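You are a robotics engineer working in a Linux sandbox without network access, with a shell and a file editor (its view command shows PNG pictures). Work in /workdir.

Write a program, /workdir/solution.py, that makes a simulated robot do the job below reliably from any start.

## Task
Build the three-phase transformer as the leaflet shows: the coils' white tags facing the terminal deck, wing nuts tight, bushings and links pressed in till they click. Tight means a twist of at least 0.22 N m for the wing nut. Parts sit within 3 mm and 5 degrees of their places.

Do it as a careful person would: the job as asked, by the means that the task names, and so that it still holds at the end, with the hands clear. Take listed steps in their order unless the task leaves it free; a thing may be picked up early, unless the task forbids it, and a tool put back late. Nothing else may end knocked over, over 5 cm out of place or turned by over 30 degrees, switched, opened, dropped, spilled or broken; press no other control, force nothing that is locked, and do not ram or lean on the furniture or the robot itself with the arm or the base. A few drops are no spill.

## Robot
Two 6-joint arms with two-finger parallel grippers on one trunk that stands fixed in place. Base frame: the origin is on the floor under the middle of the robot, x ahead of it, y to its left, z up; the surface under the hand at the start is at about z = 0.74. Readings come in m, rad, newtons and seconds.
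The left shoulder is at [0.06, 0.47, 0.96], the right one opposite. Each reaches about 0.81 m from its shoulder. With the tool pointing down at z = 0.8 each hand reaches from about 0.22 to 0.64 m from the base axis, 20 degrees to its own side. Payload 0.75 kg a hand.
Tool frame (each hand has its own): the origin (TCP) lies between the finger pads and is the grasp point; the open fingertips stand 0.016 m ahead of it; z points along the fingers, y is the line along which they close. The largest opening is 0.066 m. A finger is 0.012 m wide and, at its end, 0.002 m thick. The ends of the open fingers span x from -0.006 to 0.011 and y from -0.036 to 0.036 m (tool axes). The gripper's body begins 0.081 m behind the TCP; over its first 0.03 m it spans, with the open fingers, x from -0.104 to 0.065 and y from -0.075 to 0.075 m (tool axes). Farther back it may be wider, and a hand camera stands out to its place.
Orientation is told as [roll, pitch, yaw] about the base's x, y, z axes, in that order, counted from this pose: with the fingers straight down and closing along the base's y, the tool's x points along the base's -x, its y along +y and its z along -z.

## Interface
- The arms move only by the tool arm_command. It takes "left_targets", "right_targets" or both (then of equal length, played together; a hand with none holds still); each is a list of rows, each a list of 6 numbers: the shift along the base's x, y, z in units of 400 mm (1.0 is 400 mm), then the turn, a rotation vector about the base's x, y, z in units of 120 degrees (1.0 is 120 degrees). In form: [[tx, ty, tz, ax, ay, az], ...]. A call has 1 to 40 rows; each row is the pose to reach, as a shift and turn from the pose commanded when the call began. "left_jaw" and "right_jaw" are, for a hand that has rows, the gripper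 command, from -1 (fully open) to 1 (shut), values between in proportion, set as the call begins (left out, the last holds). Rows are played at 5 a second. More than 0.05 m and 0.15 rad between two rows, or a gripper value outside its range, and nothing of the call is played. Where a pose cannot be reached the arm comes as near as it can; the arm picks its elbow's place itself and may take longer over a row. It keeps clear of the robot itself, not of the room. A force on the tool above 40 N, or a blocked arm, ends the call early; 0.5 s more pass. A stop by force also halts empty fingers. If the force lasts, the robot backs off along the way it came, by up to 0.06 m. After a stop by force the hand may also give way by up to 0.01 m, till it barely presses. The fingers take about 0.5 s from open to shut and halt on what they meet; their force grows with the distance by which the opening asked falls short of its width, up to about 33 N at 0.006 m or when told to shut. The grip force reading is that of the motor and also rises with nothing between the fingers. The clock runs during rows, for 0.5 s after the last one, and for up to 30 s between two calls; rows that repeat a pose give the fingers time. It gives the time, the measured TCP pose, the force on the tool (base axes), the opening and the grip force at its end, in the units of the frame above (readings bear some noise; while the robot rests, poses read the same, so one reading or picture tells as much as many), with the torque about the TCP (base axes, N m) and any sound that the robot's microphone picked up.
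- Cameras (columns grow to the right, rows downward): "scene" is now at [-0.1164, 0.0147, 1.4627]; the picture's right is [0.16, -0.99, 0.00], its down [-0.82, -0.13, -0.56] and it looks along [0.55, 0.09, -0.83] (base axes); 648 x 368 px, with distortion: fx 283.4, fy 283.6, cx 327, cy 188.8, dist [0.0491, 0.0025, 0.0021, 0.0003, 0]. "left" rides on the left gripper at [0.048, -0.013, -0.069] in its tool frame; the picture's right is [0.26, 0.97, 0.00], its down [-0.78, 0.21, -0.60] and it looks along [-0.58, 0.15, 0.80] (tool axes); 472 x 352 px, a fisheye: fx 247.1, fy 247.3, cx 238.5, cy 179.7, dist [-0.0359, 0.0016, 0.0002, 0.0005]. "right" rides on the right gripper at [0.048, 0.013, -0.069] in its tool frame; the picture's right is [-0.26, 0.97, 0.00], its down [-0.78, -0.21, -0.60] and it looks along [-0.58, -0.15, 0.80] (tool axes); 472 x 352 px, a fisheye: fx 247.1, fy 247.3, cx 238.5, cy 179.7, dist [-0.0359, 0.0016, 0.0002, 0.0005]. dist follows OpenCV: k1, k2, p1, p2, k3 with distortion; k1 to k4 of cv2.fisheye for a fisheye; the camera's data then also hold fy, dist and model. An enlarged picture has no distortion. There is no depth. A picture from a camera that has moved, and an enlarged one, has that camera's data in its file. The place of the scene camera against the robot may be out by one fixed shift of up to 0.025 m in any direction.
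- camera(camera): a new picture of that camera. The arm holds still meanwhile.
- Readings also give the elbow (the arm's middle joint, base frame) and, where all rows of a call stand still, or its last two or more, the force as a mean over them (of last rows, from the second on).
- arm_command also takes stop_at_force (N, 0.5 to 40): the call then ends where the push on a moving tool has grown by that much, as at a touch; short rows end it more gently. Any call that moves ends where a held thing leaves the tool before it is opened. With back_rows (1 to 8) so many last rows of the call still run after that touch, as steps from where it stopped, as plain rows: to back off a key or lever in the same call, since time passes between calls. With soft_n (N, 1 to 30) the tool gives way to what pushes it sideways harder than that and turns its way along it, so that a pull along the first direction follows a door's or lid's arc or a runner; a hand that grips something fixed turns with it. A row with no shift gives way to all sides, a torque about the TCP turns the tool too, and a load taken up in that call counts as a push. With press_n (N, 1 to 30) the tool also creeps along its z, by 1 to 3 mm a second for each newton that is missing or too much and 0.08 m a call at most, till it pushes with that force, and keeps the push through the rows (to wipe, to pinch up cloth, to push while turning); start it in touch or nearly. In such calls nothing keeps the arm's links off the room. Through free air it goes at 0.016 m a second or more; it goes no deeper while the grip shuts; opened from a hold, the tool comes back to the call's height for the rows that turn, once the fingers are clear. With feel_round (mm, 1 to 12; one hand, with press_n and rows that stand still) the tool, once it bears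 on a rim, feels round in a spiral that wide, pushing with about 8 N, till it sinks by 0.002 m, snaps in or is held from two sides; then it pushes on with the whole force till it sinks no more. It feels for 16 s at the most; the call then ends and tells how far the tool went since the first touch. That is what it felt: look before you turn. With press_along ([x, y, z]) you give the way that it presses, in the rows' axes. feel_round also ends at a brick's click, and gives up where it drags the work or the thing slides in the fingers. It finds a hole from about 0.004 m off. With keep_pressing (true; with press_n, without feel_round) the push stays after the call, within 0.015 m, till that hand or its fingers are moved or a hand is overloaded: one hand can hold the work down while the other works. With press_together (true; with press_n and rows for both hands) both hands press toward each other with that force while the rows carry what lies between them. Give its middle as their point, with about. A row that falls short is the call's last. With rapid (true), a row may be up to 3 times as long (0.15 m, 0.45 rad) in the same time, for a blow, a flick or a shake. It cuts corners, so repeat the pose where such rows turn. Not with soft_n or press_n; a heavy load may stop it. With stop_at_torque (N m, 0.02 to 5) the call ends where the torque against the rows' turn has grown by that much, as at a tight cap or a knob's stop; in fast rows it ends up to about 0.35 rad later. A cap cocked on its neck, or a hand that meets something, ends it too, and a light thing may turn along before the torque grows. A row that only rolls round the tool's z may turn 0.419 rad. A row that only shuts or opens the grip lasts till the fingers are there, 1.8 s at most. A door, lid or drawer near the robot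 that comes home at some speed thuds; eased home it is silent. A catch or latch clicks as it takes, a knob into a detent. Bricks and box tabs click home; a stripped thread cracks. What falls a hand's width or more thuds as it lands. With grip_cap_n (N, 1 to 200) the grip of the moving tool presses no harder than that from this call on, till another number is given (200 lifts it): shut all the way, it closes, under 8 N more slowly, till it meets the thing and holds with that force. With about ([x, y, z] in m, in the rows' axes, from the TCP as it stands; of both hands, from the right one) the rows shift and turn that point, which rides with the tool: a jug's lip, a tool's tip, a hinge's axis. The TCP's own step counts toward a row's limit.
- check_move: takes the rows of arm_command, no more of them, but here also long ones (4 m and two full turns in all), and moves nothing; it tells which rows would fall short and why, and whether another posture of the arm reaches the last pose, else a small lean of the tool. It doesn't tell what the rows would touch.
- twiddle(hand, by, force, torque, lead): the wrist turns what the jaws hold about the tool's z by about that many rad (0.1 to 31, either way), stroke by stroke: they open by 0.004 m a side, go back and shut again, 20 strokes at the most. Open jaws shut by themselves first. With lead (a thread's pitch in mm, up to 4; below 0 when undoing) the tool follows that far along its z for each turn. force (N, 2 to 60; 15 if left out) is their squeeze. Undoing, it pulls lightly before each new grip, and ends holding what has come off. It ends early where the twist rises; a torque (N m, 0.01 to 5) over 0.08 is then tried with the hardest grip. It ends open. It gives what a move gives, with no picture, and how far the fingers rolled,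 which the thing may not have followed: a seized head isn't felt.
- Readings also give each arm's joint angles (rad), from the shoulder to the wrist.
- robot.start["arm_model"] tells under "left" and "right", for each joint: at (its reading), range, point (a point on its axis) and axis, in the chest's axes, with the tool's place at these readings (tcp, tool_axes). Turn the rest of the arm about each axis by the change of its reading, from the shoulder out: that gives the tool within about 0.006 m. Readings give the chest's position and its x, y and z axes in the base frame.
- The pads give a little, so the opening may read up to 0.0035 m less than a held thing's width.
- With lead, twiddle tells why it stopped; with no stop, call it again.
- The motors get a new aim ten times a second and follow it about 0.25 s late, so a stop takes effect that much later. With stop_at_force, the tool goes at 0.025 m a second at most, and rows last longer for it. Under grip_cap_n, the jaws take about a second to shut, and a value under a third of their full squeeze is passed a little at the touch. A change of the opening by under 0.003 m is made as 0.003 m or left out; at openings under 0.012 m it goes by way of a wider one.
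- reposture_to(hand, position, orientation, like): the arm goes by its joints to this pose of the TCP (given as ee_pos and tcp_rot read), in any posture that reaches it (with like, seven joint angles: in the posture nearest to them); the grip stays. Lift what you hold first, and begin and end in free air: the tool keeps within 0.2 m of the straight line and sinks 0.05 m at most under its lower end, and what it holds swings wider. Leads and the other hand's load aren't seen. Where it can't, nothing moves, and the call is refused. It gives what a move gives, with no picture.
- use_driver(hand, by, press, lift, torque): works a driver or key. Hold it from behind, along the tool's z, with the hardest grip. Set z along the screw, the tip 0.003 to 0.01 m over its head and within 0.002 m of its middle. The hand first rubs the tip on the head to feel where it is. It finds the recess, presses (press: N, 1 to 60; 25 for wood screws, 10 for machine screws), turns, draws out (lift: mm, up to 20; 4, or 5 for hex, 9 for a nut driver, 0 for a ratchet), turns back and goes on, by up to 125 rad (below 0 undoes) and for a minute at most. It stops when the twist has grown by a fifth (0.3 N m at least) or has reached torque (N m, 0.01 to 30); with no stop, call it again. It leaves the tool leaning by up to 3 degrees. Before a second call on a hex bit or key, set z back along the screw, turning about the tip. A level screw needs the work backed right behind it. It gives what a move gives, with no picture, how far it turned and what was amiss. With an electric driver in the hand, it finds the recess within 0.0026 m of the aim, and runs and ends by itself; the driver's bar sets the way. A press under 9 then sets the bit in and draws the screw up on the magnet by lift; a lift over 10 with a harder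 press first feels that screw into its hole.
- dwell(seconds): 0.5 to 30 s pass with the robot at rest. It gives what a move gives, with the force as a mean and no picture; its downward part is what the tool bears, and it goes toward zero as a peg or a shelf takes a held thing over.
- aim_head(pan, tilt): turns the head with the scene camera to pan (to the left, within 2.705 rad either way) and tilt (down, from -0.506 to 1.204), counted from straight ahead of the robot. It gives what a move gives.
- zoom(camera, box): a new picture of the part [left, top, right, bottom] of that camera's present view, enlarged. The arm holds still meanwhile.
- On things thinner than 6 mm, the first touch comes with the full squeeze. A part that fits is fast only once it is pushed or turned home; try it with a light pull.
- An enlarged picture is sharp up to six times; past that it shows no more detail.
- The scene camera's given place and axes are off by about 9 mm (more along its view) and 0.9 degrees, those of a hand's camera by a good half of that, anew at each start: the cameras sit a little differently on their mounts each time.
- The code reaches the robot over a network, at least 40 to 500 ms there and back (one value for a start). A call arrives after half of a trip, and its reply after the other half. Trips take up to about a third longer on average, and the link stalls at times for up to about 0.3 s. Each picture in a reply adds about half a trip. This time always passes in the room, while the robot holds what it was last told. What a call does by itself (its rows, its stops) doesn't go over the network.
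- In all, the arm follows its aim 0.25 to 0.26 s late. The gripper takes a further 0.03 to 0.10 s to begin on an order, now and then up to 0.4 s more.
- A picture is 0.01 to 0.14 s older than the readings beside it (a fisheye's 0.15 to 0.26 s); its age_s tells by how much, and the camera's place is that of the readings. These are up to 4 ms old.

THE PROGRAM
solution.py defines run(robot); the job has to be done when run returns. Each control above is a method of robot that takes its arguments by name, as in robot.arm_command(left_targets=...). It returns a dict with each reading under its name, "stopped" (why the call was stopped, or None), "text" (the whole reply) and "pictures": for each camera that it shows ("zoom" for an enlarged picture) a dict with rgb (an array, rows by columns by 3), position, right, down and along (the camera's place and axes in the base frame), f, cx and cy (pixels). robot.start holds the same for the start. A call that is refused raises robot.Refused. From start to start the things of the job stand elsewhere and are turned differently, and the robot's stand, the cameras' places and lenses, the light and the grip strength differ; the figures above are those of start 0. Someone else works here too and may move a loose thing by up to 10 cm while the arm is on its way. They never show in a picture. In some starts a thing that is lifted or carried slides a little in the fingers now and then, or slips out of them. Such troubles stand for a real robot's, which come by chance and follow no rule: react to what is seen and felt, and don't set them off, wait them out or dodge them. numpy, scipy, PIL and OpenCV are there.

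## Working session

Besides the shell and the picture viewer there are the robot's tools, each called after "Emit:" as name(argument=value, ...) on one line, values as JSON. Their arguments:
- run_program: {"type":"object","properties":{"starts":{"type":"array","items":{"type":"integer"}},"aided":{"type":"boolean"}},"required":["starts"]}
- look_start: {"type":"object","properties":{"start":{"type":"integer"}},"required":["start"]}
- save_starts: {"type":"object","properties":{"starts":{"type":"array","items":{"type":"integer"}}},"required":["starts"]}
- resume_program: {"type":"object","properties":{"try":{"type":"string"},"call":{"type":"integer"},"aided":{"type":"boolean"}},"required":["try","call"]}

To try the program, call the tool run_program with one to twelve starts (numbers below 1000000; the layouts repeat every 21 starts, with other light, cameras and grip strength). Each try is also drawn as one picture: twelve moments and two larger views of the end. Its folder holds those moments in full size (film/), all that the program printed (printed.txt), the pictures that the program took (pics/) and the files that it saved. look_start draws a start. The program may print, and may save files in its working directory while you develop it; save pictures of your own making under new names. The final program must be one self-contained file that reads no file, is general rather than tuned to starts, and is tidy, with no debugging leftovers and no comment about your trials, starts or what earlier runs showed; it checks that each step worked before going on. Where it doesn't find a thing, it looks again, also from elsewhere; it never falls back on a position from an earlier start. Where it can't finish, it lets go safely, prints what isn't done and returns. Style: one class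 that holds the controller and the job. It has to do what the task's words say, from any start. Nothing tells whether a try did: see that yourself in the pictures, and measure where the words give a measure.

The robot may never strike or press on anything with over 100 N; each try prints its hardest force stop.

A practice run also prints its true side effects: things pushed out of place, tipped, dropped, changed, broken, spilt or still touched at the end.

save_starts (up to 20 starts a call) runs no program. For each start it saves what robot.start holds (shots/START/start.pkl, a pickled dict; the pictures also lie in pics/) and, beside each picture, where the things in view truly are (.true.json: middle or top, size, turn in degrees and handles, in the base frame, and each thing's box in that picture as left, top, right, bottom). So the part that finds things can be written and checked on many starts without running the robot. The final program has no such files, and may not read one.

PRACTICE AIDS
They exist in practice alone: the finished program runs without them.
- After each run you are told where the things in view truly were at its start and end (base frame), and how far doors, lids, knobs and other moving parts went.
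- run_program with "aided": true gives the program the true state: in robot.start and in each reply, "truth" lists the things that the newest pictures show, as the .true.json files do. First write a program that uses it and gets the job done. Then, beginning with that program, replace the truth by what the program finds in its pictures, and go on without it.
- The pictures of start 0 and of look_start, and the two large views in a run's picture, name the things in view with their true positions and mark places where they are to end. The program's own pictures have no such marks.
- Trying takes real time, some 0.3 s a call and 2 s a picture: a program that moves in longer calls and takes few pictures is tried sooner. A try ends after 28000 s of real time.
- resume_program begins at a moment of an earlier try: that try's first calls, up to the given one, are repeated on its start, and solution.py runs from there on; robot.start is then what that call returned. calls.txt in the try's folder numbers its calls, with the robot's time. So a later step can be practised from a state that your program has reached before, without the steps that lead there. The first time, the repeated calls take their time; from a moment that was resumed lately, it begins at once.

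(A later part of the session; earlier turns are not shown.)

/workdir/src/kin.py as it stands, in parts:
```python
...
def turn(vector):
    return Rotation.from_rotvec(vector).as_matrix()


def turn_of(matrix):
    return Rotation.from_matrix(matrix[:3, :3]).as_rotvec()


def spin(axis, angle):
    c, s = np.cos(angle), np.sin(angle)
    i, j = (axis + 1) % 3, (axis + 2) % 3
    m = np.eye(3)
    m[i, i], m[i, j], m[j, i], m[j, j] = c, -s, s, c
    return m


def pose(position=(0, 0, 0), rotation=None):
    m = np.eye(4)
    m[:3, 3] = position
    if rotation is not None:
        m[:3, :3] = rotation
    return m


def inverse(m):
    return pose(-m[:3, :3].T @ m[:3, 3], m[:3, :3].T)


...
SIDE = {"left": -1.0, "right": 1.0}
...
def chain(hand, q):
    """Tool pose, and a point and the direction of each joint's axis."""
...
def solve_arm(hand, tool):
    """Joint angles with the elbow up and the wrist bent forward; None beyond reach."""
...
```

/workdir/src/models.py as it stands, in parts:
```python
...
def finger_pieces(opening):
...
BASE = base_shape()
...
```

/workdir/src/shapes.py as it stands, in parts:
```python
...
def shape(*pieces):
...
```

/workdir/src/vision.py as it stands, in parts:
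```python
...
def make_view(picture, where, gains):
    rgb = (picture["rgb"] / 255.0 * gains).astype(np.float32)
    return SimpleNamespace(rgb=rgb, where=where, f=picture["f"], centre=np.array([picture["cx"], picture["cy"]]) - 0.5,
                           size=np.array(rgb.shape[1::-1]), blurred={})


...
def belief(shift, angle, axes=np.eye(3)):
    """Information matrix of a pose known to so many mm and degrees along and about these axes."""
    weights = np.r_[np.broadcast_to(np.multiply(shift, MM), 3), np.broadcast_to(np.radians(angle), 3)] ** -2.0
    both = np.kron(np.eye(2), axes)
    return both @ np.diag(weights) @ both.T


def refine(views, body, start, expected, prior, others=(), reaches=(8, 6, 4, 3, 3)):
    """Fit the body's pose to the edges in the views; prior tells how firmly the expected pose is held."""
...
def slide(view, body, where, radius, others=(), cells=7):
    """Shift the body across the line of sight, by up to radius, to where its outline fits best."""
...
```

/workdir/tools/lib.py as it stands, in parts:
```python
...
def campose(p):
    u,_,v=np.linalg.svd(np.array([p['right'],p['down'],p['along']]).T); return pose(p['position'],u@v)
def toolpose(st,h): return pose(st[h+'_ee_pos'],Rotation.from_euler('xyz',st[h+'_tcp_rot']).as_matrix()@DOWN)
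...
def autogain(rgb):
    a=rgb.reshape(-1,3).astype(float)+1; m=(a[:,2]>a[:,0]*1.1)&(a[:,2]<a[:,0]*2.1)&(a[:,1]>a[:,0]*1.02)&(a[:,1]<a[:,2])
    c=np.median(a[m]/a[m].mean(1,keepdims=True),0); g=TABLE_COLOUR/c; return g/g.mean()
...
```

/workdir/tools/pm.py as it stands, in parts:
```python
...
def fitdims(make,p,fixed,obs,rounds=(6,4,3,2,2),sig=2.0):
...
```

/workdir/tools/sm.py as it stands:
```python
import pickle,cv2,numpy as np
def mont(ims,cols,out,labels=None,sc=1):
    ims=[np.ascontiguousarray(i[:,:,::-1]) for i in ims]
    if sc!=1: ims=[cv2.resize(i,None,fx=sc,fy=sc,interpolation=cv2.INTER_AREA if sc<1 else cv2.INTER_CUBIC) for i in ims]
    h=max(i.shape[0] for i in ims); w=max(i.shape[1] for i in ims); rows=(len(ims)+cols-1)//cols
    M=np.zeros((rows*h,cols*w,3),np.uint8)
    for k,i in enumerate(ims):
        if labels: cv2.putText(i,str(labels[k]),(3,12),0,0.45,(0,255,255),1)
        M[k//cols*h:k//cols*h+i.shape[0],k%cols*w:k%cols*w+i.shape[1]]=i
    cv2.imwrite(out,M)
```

Emit:
run_program(starts=[0,6])

```text
start 0: the program ran to its end; ended at 321 s after 283 calls; force stops 0; side effects: none; picture: runs/006_start0/film.png
truly, at the start (base frame, m): end ring middle [0.421, 0.236, 0.745], turned 22.0 degrees; inner coil middle [0.503, 0.188, 0.772], turned 63.0 degrees; yellow outer coil middle [0.601, 0.123, 0.768], turned -165.0 degrees; end ring middle [0.351, 0.111, 0.745], turned 70.0 degrees; inner coil middle [0.625, 0.268, 0.772], turned 170.0 degrees; green outer coil middle [0.544, 0.402, 0.768], turned -27.0 degrees; end ring middle [0.505, 0.278, 0.745], turned -84.0 degrees; inner coil middle [0.452, 0.415, 0.772], turned -179.0 degrees; red outer coil middle [0.641, -0.012, 0.768], turned 44.0 degrees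; top yoke middle [0.526, -0.48, 0.75], turned 83.0 degrees; plug-in bushing middle [0.629, -0.204, 0.753], turned -85.0 degrees; plug-in bushing middle [0.537, -0.317, 0.753], turned 82.0 degrees; plug-in bushing middle [0.37, -0.125, 0.753], turned 18.0 degrees; wing nut middle [0.623, -0.274, 0.748], turned -82.0 degrees; star link middle [0.598, -0.411, 0.747], turned -17.0 degrees; wing nut middle [0.362, -0.442, 0.748], turned -126.0 degrees
truly, at the end (base frame, m): end ring middle [0.421, 0.236, 0.745], turned 22.0 degrees; inner coil middle [0.503, 0.188, 0.772], turned 63.0 degrees; yellow outer coil middle [0.601, 0.123, 0.768], turned -165.0 degrees; end ring middle [0.351, 0.111, 0.745], turned 70.0 degrees; inner coil middle [0.625, 0.268, 0.772], turned 170.0 degrees; green outer coil middle [0.544, 0.402, 0.768], turned -27.0 degrees; end ring middle [0.505, 0.278, 0.745], turned -84.0 degrees; inner coil middle [0.452, 0.415, 0.772], turned -179.0 degrees; red outer coil middle [0.641, -0.012, 0.768], turned 44.0 degrees; top yoke middle [0.526, -0.48, 0.75], turned 83.0 degrees; plug-in bushing middle [0.629, -0.204, 0.753], turned -85.0 degrees; plug-in bushing middle [0.537, -0.317, 0.753], turned 82.0 degrees; plug-in bushing middle [0.37, -0.125, 0.753], turned 18.0 degrees; wing nut middle [0.623, -0.274, 0.748], turned -82.0 degrees; star link middle [0.598, -0.411, 0.747], turned -17.0 degrees; wing nut middle [0.362, -0.442, 0.748], turned -126.0 degrees
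[]

start 6: the program ran to its end; ended at 297 s after 283 calls; force stops 0; side effects: none; picture: runs/006_start6/film.png
truly, at the start (base frame, m): end ring middle [0.486, 0.285, 0.745], turned -78.0 degrees; inner coil middle [0.446, 0.203, 0.772], turned -80.0 degrees; yellow outer coil middle [0.58, 0.331, 0.768], turned 9.0 degrees; end ring middle [0.351, 0.214, 0.745], turned -120.0 degrees; inner coil middle [0.686, 0.483, 0.772], turned -142.0 degrees; green outer coil middle [0.769, 0.315, 0.768], turned -158.0 degrees; end ring middle [0.223, 0.289, 0.745], turned -96.0 degrees; inner coil middle [0.473, 0.432, 0.772], turned 119.0 degrees; red outer coil middle [0.368, -0.024, 0.768], turned 92.0 degrees; top yoke middle [0.644, -0.144, 0.75], turned 95.0 degrees; plug-in bushing middle [0.615, 0.179, 0.753], turned 176.0 degrees; plug-in bushing middle [0.511, -0.241, 0.753], turned -117.0 degrees; plug-in bushing middle [0.501, -0.156, 0.753], turned 104.0 degrees; wing nut middle [0.369, 0.056, 0.748], turned 142.0 degrees; star link middle [0.364, -0.237, 0.747], turned -14.0 degrees; wing nut middle [0.669, -0.27, 0.748], turned -26.0 degrees
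truly, at the end (base frame, m): end ring middle [0.486, 0.285, 0.745], turned -78.0 degrees; inner coil middle [0.446, 0.203, 0.772], turned -80.0 degrees; yellow outer coil middle [0.58, 0.331, 0.768], turned 9.0 degrees; end ring middle [0.351, 0.214, 0.745], turned -120.0 degrees; inner coil middle [0.686, 0.483, 0.772], turned -142.0 degrees; green outer coil middle [0.769, 0.315, 0.768], turned -158.0 degrees; end ring middle [0.223, 0.289, 0.745], turned -96.0 degrees; inner coil middle [0.473, 0.432, 0.772], turned 119.0 degrees; red outer coil middle [0.368, -0.024, 0.768], turned 92.0 degrees; top yoke middle [0.644, -0.144, 0.75], turned 95.0 degrees; plug-in bushing middle [0.615, 0.179, 0.753], turned 176.0 degrees; plug-in bushing middle [0.511, -0.241, 0.753], turned -117.0 degrees; plug-in bushing middle [0.501, -0.156, 0.753], turned 104.0 degrees; wing nut middle [0.369, 0.056, 0.748], turned 142.0 degrees; star link middle [0.364, -0.237, 0.747], turned -14.0 degrees; wing nut middle [0.669, -0.27, 0.748], turned -26.0 degrees
[]
```

```bash
cd /workdir
cat > tools/err1.py <<'E'
from lib import *
out={}
for run,B0 in(('006_start0',(0.578,-0.068)),('006_start6',(0.574,0.039))):
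    S=pickle.load(open(f'runs/{run}/shots.pkl','rb'))
    for h in SIDE:
        F=[s for s in S if s['cam']==h and s['tag']=='fing']; G=autogain(F[1]['pic']['rgb'])
        C=inverse(toolpose(F[1]['state'],h))@campose(F[1]['pic'])
        Cs=np.array([(inverse(toolpose(s['state'],h))@campose(s['pic']))[:3,3] for s in S if s['cam']==h]); 
        W=[]
        for s in F:
            v=make_view(s['pic'],C,G); b=shape(*finger_pieces(s['state'][h+'_width'])); w,_=slide(v,b,np.eye(4),0.012)
            r=refine([v],b,w,np.eye(4),belief(5,0.5),(),(14,10,6,4,3,3)); W.append(r.where); print(run,h,'fingers',r.where[:3,3]*1000,np.degrees(turn_of(r.where)),round(r.score,2))
        print('  camera spread',Cs.std(0)*1000)
        C=inverse(W[1])@C; fing=[(shape(*finger_pieces(0.066)),np.eye(4),0.001)]; rec=[]; guess=None
        for s in S:
            if s['cam']!=h or s['tag']=='fing': continue
            T=toolpose(s['state'],h); v=make_view(s['pic'],C,G); w0=inverse(T)@pose((*B0,0.74)); best=None
            starts=[w0]+([guess@w0] if guess is not None else [])
            for w in starts:
                w,_=slide(v,BASE,w,0.03,fing); w,_=slide(v,BASE,w,0.008,fing); r=refine([v],BASE,w,w,belief(20,4),fing,(12,10,8,6,4,3,3))
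                if best is None or r.score>best.score: best=r
            if best.score>0.5: guess=best.where@inverse(w0)
            rec.append(dict(tag=s['tag'],T=T,q=np.delete(s['state'][h+'_joint angles'],2),base=best.where,score=best.score,info=best.information,force=s['state'][h+'_ft_force'],view=v if s['tag']=='base' else None,pic=campose(s['pic'])))
        print('  scores',np.round([r['score'] for r in rec[:37]],2)); out[run,h]=rec
pickle.dump(out,open('/tmp/err.pkl','wb'))
E
time python3 tools/err1.py
```

```text
006_start0 left fingers [-1.043 -5.504  5.619] [ 0.151 -0.321 -0.394] 0.97
006_start0 left fingers [-0.887 -5.519  5.29 ] [ 0.095 -0.283 -0.57 ] 0.99
  camera spread [0.337 0.227 0.188]
  scores [0.8  0.82 0.82 0.82 0.83 0.82 0.81 0.82 0.79 0.8  0.83 0.79 0.8  0.81 0.75 0.82 0.82 0.87 0.83 0.82 0.8  0.8  0.82 0.81 0.79 0.79 0.79 0.81 0.81 0.81 0.73 0.83 0.86
 0.83 0.78 0.81 0.79]
006_start0 right fingers [-0.304 -0.71   0.316] [0.13  0.115 0.126] 0.95
006_start0 right fingers [-0.164 -0.711  0.136] [0.136 0.096 0.175] 0.94
  camera spread [0.529 0.55  1.046]
  scores [0.82 0.77 0.79 0.79 0.82 0.79 0.82 0.79 0.81 0.78 0.77 0.79 0.8  0.7  0.8  0.81 0.82 0.77 0.8  0.77 0.77 0.81 0.8  0.78 0.79 0.79 0.78 0.82 0.81 0.77 0.77 0.81 0.79
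 0.81 0.77 0.79 0.77]
006_start6 left fingers [ 0.652 -2.296 -0.196] [-0.167 -0.34   0.478] 0.97
006_start6 left fingers [ 0.578 -2.274 -0.051] [-0.135 -0.206  0.502] 0.98
  camera spread [0.325 0.276 0.195]
  scores [0.79 0.81 0.82 0.82 0.78 0.8  0.78 0.82 0.79 0.78 0.78 0.82 0.8  0.79 0.78 0.78 0.73 0.83 0.8  0.81 0.77 0.81 0.79 0.8  0.82 0.8  0.77 0.77 0.79 0.77 0.8  0.78 0.83
 0.81 0.78 0.8  0.77]
006_start6 right fingers [ 1.201 -3.809  8.415] [ 0.029  0.188 -0.008] 0.92
006_start6 right fingers [ 1.139 -3.856  8.617] [ 0.015  0.188 -0.078] 0.92
  camera spread [0.288 0.307 0.285]
  scores [0.81 0.8  0.83 0.85 0.8  0.8  0.81 0.8  0.79 0.8  0.76 0.8  0.8  0.82 0.82 0.79 0.81 0.84 0.82 0.79 0.82 0.82 0.8  0.81 0.82 0.77 0.82 0.79 0.81 0.82 0.79 0.82 0.83
 0.8  0.8  0.79 0.78]
real	0m50.408s
user	0m46.424s
sys	0m4.023s
```

```bash
cd /workdir; cat > tools/err2.py <<'E'
from pm import *
out=pickle.load(open('/tmp/err.pkl','rb'))
fing=[(shape(*finger_pieces(0.066)),np.eye(4),0.001)]
p=pickle.load(open('tools/base.pkl','rb'))
for keys in ([('006_start0','left'),('006_start0','right')],[('006_start6','left'),('006_start6','right')]):
    obs=[dict(view=r['view'],where=r['base'],prior=belief(20,5),others=fing) for k in keys for r in out[k][:36:2]]
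    fitdims(m_base,{**p,'lz':108.5,'kz':31},['dz','ky','rz0','px0','px1','py'],obs,(4,3,2,2))
E
python3 tools/err2.py | cut -d'|' -f1 | grep -v '^ '
cat > tools/err3.py <<'E'
from lib import *
from scipy.optimize import least_squares
out=pickle.load(open('/tmp/err.pkl','rb'))
def grav(h,q):
    T,P,A=chain(h,q); coms=[(P[0]+P[2])/2,(P[2]+P[3])/2+0.1*(P[3]-P[2]),P[3]+T[:3,2]*0.08]; ms=[0.8,0.8,0.7]; tau=np.zeros(6)
    for j in range(6):
        for k,(c,m) in enumerate(zip(coms,ms)):
            if k>=(0,0,1,2,2,2)[j]: tau[j]+=A[j]@np.cross(c-P[j],[0,0,-9.81*m])
    return tau
for (run,h),rec in out.items():
    R=rec[:37]; Q=np.array([solve_arm(h,r['T']) for r in R]); TA=np.array([grav(h,q) for q in Q]); SG=np.sign(np.diff(Q,axis=0,prepend=Q[:1]))
    def res(x,use):
        B=pose(x[:3],spin(2,x[3])); r=[]
        for i,o in enumerate(R):
            q=Q[i]+x[4:10]+(x[16:22]*TA[i] if 'g' in use else 0)+(x[22:28]*SG[i] if 'b' in use else 0)+(x[28:34]*(Q[i]-Q.mean(0)) if 's' in use else 0)+(x[34:40]*np.tanh(TA[i]/0.05) if 't' in use else 0)
            T=chain(h,q)[0]@(pose(x[10:13],turn(x[13:16])) if 'c' in use else np.eye(4)); M=B@inverse(o['base'])
            r.append(np.r_[(M[:3,3]-T[:3,3])*1000,np.degrees(turn_of(M@inverse(T)))*4])
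        return np.r_[np.ravel(r),x[4:]*3,(x[2]-.74)*1000]
    for use in('','c','g','gb','gs','gt','gbc','gbsct'):
        s=least_squares(res,np.r_[.575,0,.74,np.zeros(37)],args=(use,),x_scale='jac'); r=s.fun[:222].reshape(-1,6)
        print(run[-1],h,use.ljust(6),'rms mm',r[:,:3].std(0).round(2),'deg',(r[:,3:].std(0)/4).round(2),end=' ')
        if use in('','gb'): print(s.x[:3],np.degrees(s.x[3:10]).round(2),*(('g',np.degrees(s.x[16:22]).round(2),'b',np.degrees(s.x[22:28]).round(2)) if use else ()),end='')
        print()
E
python3 tools/err3.py
```

```text
pz=10.32 dx0=-114.51 dx1=-43.58 dy=97.57 r0=12.40 r1=21.65 kz=32.29 ry=97.45 rz=32.54 sr=3.17 lz=110.73 sz=140.61 ya=21.95 yb=46.32 cr=10.90 cz=29.54 cx=-98.03 cb=1.33(?0.3) lr=12.74 lb=1.39 nr=2.52 nz=33.56 nx=-63.86 tx=-97.65 th=7.05 tw=8.18 
pz=9.53 dx0=-114.97 dx1=-45.20 dy=97.39 r0=12.57 r1=21.12 kz=31.21 ry=97.63 rz=31.43 sr=1.94 lz=109.34 sz=140.50 ya=21.93 yb=46.19 cr=10.73 cz=29.54(?0.3) cx=-98.44 cb=1.07(?0.3) lr=12.83 lb=1.56 nr=1.81 nz=32.95 nx=-64.94 tx=-97.93 th=7.01 tw=8.15 
0 left        rms mm [0.59 0.56 0.68] deg [0.14 0.25 0.11] [ 0.57  -0.084  0.741] [-0.   -0.04  0.17 -0.11  0.83 -0.26 -6.13]
0 left c      rms mm [0.44 0.44 0.54] deg [0.09 0.12 0.09] 
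0 left g      rms mm [0.56 0.59 0.68] deg [0.13 0.24 0.11] 
0 left gb     rms mm [0.55 0.6  0.66] deg [0.13 0.24 0.11] [ 0.57  -0.084  0.741] [ 0.   -0.03  0.16  0.01  0.85 -0.21 -6.1 ] g [-0.    0.01 -0.05 -0.49 -0.53  0.  ] b [-0.   -0.02 -0.02 -0.01 -0.02 -0.01]
0 left gs     rms mm [0.52 0.62 0.64] deg [0.13 0.23 0.11] 
0 left gt     rms mm [0.59 0.58 0.69] deg [0.13 0.24 0.11] 
0 left gbc    rms mm [0.43 0.42 0.5 ] deg [0.1  0.12 0.09] 
0 left gbsct  rms mm [0.45 0.42 0.45] deg [0.1  0.1  0.07] 
0 right        rms mm [0.55 0.74 0.77] deg [0.23 0.25 0.09] [ 0.567 -0.081  0.743] [-0.4   0.05  0.48 -0.82 -0.64  2.56 -1.45]
0 right c      rms mm [0.5  0.47 0.72] deg [0.19 0.18 0.1 ] 
0 right g      rms mm [0.58 0.73 0.72] deg [0.23 0.24 0.1 ] 
0 right gb     rms mm [0.58 0.72 0.72] deg [0.24 0.24 0.1 ] [ 0.567 -0.08   0.742] [-0.35  0.05  1.08 -1.49 -0.61  2.52 -1.51] g [-0.   -0.05  0.15 -0.34 -0.22  0.  ] b [ 0.    0.    0.    0.01 -0.04  0.01]
0 right gs     rms mm [0.56 0.76 0.72] deg [0.24 0.23 0.1 ] 
0 right gt     rms mm [0.58 0.74 0.72] deg [0.23 0.24 0.1 ] 
0 right gbc    rms mm [0.48 0.48 0.71] deg [0.17 0.17 0.1 ] 
0 right gbsct  rms mm [0.44 0.48 0.67] deg [0.18 0.15 0.09] 
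6 left        rms mm [0.54 0.59 0.55] deg [0.14 0.14 0.11] [0.58  0.022 0.741] [ 0.06  0.02  0.27 -0.06 -1.07 -2.35 -1.85]
6 left c      rms mm [0.41 0.49 0.54] deg [0.14 0.14 0.11] 
6 left g      rms mm [0.53 0.6  0.57] deg [0.14 0.13 0.11] 
6 left gb     rms mm [0.52 0.6  0.55] deg [0.12 0.14 0.11] [0.581 0.022 0.741] [ 0.06  0.02  0.51 -0.06 -1.06 -2.32 -1.86] g [-0.   -0.02 -0.04 -0.28  0.07 -0.  ] b [ 0.01  0.02  0.   -0.02 -0.06 -0.02]
6 left gs     rms mm [0.54 0.55 0.55] deg [0.14 0.13 0.1 ] 
6 left gt     rms mm [0.53 0.59 0.57] deg [0.14 0.13 0.11] 
6 left gbc    rms mm [0.39 0.52 0.53] deg [0.13 0.13 0.1 ] 
6 left gbsct  rms mm [0.41 0.49 0.52] deg [0.13 0.13 0.09] 
6 right        rms mm [0.46 0.75 0.65] deg [0.17 0.16 0.12] [0.583 0.02  0.743] [-0.04  0.03  0.68 -0.8  -1.11 -2.05  0.49]
6 right c      rms mm [0.38 0.55 0.59] deg [0.13 0.13 0.11] 
6 right g      rms mm [0.45 0.75 0.67] deg [0.17 0.14 0.13] 
6 right gb     rms mm [0.4  0.72 0.66] deg [0.17 0.14 0.12] [0.583 0.02  0.742] [-0.03  0.03  1.09 -0.89 -1.09 -2.03  0.49] g [ 0.   -0.04 -0.   -0.67 -0.31 -0.  ] b [ 0.    0.01 -0.03 -0.04 -0.07 -0.  ]
6 right gs     rms mm [0.44 0.68 0.66] deg [0.18 0.14 0.11] 
6 right gt     rms mm [0.4  0.74 0.66] deg [0.17 0.14 0.13] 
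6 right gbc    rms mm [0.34 0.54 0.59] deg [0.13 0.13 0.1 ] 
6 right gbsct  rms mm [0.35 0.53 0.58] deg [0.13 0.13 0.1 ] 
```

```bash
cd /workdir
cat > tools/err4.py <<'E'
from lib import *
out=pickle.load(open('/tmp/err.pkl','rb'))
ds=[np.eye(3)[ax]*d for ax in range(3) for d in(1,1,1,2,-1,-1,-1,-2,-2,2)]
for key in list(out)[1:3]:
    R=out[key][36:]; print(key)
    B=R[0]['T']@R[0]['base']
    for d,a,b in zip(ds,R,R[1:]):
        print(d,'read',((b['T']-a['T'])[:3,3]*1000).round(1),'seen',((B@inverse(b['base'])-B@inverse(a['base']))[:3,3]*1000).round(1),'rot',np.degrees(turn_of(b['T']@inverse(a['T']))).round(1),'F',b['force'])
L=pickle.load(open('runs/006_start0/log.pkl','rb')); st=pickle.load(open('shots/0/start.pkl','rb'))
cmd={h:toolpose(st,h) for h in SIDE}; E={h:[] for h in SIDE}
for l in L:
    for h in SIDE:
        r=l['args'].get(h+'_targets')
        if r:
            r=np.array(r[-1]); cmd[h]=pose(cmd[h][:3,3]+r[:3]*.4,turn(r[3:]*np.radians(120))@cmd[h][:3,:3]); T=toolpose(l['reply'],h)
            E[h].append(np.r_[(T-cmd[h])[:3,3]*1000,np.degrees(turn_of(T@inverse(cmd[h])))])
for h in SIDE: e=np.array(E[h]); print(h,'meas-cmd mean',e[3:39].mean(0),'std',e[3:39].std(0),'first',e[:3])
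E
python3 tools/err4.py | sed 's/  */ /g'
```

```text
('006_start0', 'right')
[1. 0. 0.] read [-0.1 0.1 0.1] seen [-0.1 -0.1 0.2] rot [ 0. -0.1 0.2] F [2.2, 2.2, -1.1]
[1. 0. 0.] read [-0.2 0.1 0.1] seen [-0.3 0.2 -0. ] rot [-0. -0. 0.1] F [1.0, 1.6, -0.3]
[1. 0. 0.] read [-0.1 0.2 0.1] seen [-0.3 0.3 0.6] rot [-0. -0. 0.1] F [0.1, 1.1, -1.8]
[2. 0. 0.] read [ 1.2 -0.4 0.7] seen [ 1.3 -0.8 0.2] rot [0.1 0.1 0.1] F [-0.6, -0.4, -0.9]
[-1. -0. -0.] read [0.2 0.1 0.4] seen [0.1 0.2 0.6] rot [ 0.1 -0.1 0. ] F [1.3, 0.5, -0.5]
[-1. -0. -0.] read [ 0.1 -0.1 0.4] seen [ 0.3 -0.2 0.3] rot [ 0. -0.1 -0.2] F [1.0, 1.8, -1.1]
[-1. -0. -0.] read [ 0.1 -0.1 0.2] seen [ 0.1 -0.1 0.4] rot [0. 0. 0.] F [1.0, 1.4, -0.5]
[-2. -0. -0.] read [-0.6 0.2 -0.2] seen [-0.5 0.1 -0.1] rot [ 0. -0. -0.2] F [3.4, 2.4, -0.7]
[-2. -0. -0.] read [-2.4 0.8 -1.1] seen [-2.2 1.2 -1.2] rot [0. 0.1 0.2] F [3.4, 2.8, -1.7]
[2. 0. 0.] read [-0.2 -0.1 0.1] seen [ 0. -0.4 0.1] rot [-0.1 0.1 0. ] F [0.0, 0.1, -0.3]
[0. 1. 0.] read [0.1 0.1 0.2] seen [0.1 0.1 0.2] rot [ 0. -0. -0.1] F [0.3, 0.7, -1.0]
[0. 1. 0.] read [-0.1 0.5 0.5] seen [-0.3 0.7 0.5] rot [0. 0. 0.] F [0.5, -0.4, -0.8]
[0. 1. 0.] read [-0.2 0.7 0.1] seen [-0.1 0.7 0.1] rot [0.1 0. 0. ] F [-0.5, -1.0, -1.4]
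[0. 2. 0.] read [0.5 2.5 2.6] seen [0.3 2.4 2.8] rot [ 0.2 -0.2 -0. ] F [-1.1, -2.6, -1.1]
[-0. -1. -0.] read [0.3 0.2 0.4] seen [ 0.3 0. -0.2] rot [-0.1 -0.1 0. ] F [-0.5, -0.6, -0.2]
[-0. -1. -0.] read [0. 0. 0.1] seen [ 0.1 -0.1 -0. ] rot [ 0.1 -0.1 -0. ] F [1.5, 1.5, -0.3]
[-0. -1. -0.] read [-0.1 0. 0. ] seen [-0.3 0.1 0.3] rot [-0.1 0.1 0.1] F [1.4, 1.8, -0.9]
[-0. -2. -0.] read [ 0.6 -2. -1. ] seen [ 0.5 -2. -0.9] rot [-0.1 0.1 -0.1] F [1.1, 1.3, -0.2]
[-0. -2. -0.] read [-0.3 -2.6 -1.8] seen [ 0. -2.4 -1.8] rot [-0.2 0.2 -0. ] F [2.0, 2.7, -0.6]
[0. 2. 0.] read [ 0.2 -0.1 0.2] seen [ 0.2 -0.3 0.2] rot [ 0.1 -0. -0. ] F [1.7, 1.1, -0.7]
[0. 0. 1.] read [-0.3 0.1 0. ] seen [-0.2 0.2 -0.1] rot [ 0. 0.1 -0. ] F [0.9, 1.1, -1.6]
[0. 0. 1.] read [-0.2 0. 0.1] seen [-0.4 0.3 0.2] rot [-0. 0. 0.1] F [0.9, 1.7, -1.5]
[0. 0. 1.] read [-0.2 -0.2 0.2] seen [-0.3 -0.8 -0.3] rot [-0.2 0.1 -0.1] F [2.3, 0.9, -2.9]
[0. 0. 2.] read [-0.8 -0.3 -0.1] seen [-0.9 -0. 0.2] rot [-0.1 0.1 0.1] F [0.7, 1.4, -3.1]
[-0. -0. -1.] read [ 0.3 -0.2 0.7] seen [0.2 0.1 0.6] rot [ 0.1 -0.1 -0.1] F [1.2, 0.9, -2.0]
[-0. -0. -1.] read [0.2 0.1 0.4] seen [ 0.3 -0.2 0.4] rot [-0.1 -0. 0. ] F [1.4, 0.9, -2.3]
[-0. -0. -1.] read [0.6 0.1 0.2] seen [ 0.5 -0.1 0.5] rot [ 0. -0.1 -0. ] F [1.3, 0.7, -0.2]
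[-0. -0. -2.] read [0.5 0.6 1. ] seen [0.4 1.1 0.9] rot [ 0.3 -0.3 -0. ] F [1.5, 1.0, 0.1]
[-0. -0. -2.] read [0.5 0.8 0.7] seen [1. 0.4 0.7] rot [ 0.2 -0.3 0.1] F [0.1, 1.2, 0.1]
[0. 0. 2.] read [-0.3 0. -0.2] seen [-0.4 -0. -0.3] rot [ 0. 0.1 -0. ] F [0.3, 0.9, -1.4]
('006_start6', 'left')
[1. 0. 0.] read [-0.1 0.1 0.1] seen [0.1 0.2 0.1] rot [ 0. -0. -0.1] F [1.6, -2.1, -1.0]
[1. 0. 0.] read [0.3 0.3 0.2] seen [0.2 0.4 0.1] rot [-0. 0. 0.2] F [-0.5, -1.0, -1.2]
[1. 0. 0.] read [-0.1 0. -0.1] seen [-0. 0.1 0. ] rot [-0. 0.1 -0.1] F [-0.2, 0.2, -1.7]
[2. 0. 0.] read [2. 0.9 1.3] seen [1.9 0.5 1.1] rot [-0.1 -0.2 0.1] F [-1.4, 1.0, -1.4]
[-1. -0. -0.] read [ 0.2 -0.1 0.3] seen [ 0.1 -0.1 0.4] rot [0. 0. 0.] F [0.6, -0.8, -0.1]
[-1. -0. -0.] read [ 0.1 -0.2 0.4] seen [0.2 0. 0.1] rot [-0.1 -0.1 -0. ] F [-0.1, -1.0, 0.5]
[-1. -0. -0.] read [0.1 0. 0.1] seen [0.1 0.1 0.2] rot [0.1 0. 0.2] F [1.2, -1.4, -1.0]
[-2. -0. -0.] read [-1.6 0. -0.9] seen [-1.4 -0.2 -0.8] rot [ 0. -0. 0.2] F [2.7, -2.7, -0.4]
[-2. -0. -0.] read [-1.1 -0.3 -0.4] seen [-1.4 -0.5 0. ] rot [-0. 0. -0.1] F [2.5, -1.7, -1.2]
[2. 0. 0.] read [-0.1 0. 0. ] seen [-0.1 0.1 0.1] rot [-0. 0. -0.1] F [1.9, -1.9, -1.0]
[0. 1. 0.] read [-0.4 0.4 -0.4] seen [-0.4 0.4 -0.3] rot [ 0.1 -0. -0. ] F [1.9, -2.0, -1.6]
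[0. 1. 0.] read [-0.5 0.5 -0.4] seen [-0.5 0.3 -0.8] rot [ 0. 0. -0.1] F [3.2, -2.6, -2.4]
[0. 1. 0.] read [ 0.5 1.8 -0.7] seen [ 0.6 2. -0.7] rot [0.1 0.1 0.1] F [3.4, -3.0, -0.7]
[0. 2. 0.] read [0.4 1.5 0.5] seen [0.3 1.5 0.5] rot [0. 0. 0.] F [2.0, -3.0, -1.9]
[-0. -1. -0.] read [0. 0. 0.2] seen [-0.1 0. 0.1] rot [0. 0. 0.] F [1.8, -1.0, -0.9]
[-0. -1. -0.] read [0.1 0.1 0.2] seen [ 0.2 -0. 0.3] rot [-0.1 -0.1 -0. ] F [2.2, -2.6, -1.0]
[-0. -1. -0.] read [0.2 0.1 0.1] seen [-0.1 -0.1 0.3] rot [0. 0. 0.] F [1.3, -1.7, -1.4]
[-0. -2. -0.] read [-1.1 -1.5 0.3] seen [-1.1 -1.2 -0. ] rot [-0.1 0. -0.1] F [-0.6, 1.3, -1.1]
[-0. -2. -0.] read [ 1. -2.4 2.8] seen [ 1.5 -2.3 3. ] rot [-0.3 -0.3 0.1] F [-1.4, 1.7, -1.1]
[0. 2. 0.] read [-0.2 -0.1 0. ] seen [-0. -0.2 0.1] rot [ 0.1 0.1 -0.1] F [-0.7, -0.5, -1.1]
[0. 0. 1.] read [-0.2 0. 0. ] seen [-0.2 0.1 0. ] rot [-0.1 0. -0.1] F [-0.3, 1.1, -0.7]
[0. 0. 1.] read [-0.1 0.2 -0.2] seen [-0.2 0.1 -0.2] rot [0.2 0.1 0.1] F [0.6, 0.4, -1.3]
[0. 0. 1.] read [0.1 0.2 0.1] seen [-0. 0.2 0. ] rot [ 0. 0. -0.] F [0.2, 0.5, -1.3]
[0. 0. 2.] read [-0.4 0.4 -0.4] seen [-0.4 0.5 -0.3] rot [0.2 0.1 0.1] F [1.8, -0.2, -1.7]
[-0. -0. -1.] read [0.3 0.1 0.5] seen [0.3 0. 0.4] rot [-0. -0.1 -0.2] F [0.4, -1.4, -0.8]
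[-0. -0. -1.] read [0.2 0. 0.3] seen [0.2 0. 0.4] rot [-0. -0. 0.1] F [0.4, -0.1, -0.9]
[-0. -0. -1.] read [0.3 0.2 0.5] seen [0.5 0.1 0.3] rot [-0.1 -0.1 0.1] F [0.7, -0.7, -0.8]
[-0. -0. -2.] read [ 1. -0.9 1.2] seen [ 0.8 -0.8 1. ] rot [-0.3 -0.4 0.1] F [1.0, -1.7, 0.8]
[-0. -0. -2.] read [ 0.1 -0.7 0.6] seen [ 0.2 -1. 0.6] rot [-0.3 -0.1 -0. ] F [0.0, -0.9, 0.9]
[0. 0. 2.] read [-0.5 -0.1 -0.5] seen [-0.6 -0.1 -0.4] rot [-0. 0.1 -0.1] F [0.5, 0.3, -1.2]
left meas-cmd mean [-2.556 3.234 -8.368 0.562 1.024 -0.287] std [1.212 1.123 6.314 0.542 0.787 0.383] first [[ 0.6 0.5 4.7 -0.688 0.286 0.116]
 [ 0.2 0.7 4.3 -0.917 0.4 0.118]
 [ 0.1 0.7 4.2 -0.917 0.4 0.118]]
right meas-cmd mean [-2.105 -2.214 -6.632 -0.419 1.044 0.192] std [1.191 1.121 5.385 0.503 0.767 0.31 ] first [[ 0.7 0.6 2. 0.459 0.628 -0.004]
 [-0.6 0. 2.7 0.63 0.055 -0.002]
 [-0.6 0. 2.6 0.63 0.055 -0.002]]
```

```bash
cd /workdir && ls -R src tools | head -50 && wc -l src/*.py tools/*.py
```

```text
src:
head.py
kin.py
models.py
shapes.py
vision.py

tools:
ba0.py
base.pkl
dims.pkl
err1.py
err2.py
err3.py
err4.py
fit1.py
fit2.py
fit3.py
fit4.py
fit5.py
lib.py
mini.py
mont.py
pm.py
sm.py
    8 src/head.py
   88 src/kin.py
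   95 src/models.py
  130 src/shapes.py
  160 src/vision.py
   39 tools/ba0.py
   25 tools/err1.py
    7 tools/err2.py
   23 tools/err3.py
   17 tools/err4.py
   26 tools/fit1.py
   13 tools/fit2.py
   20 tools/fit3.py
   38 tools/fit4.py
   23 tools/fit5.py
   28 tools/lib.py
   33 tools/mini.py
   12 tools/mont.py
   73 tools/pm.py
   10 tools/sm.py
  868 total
```

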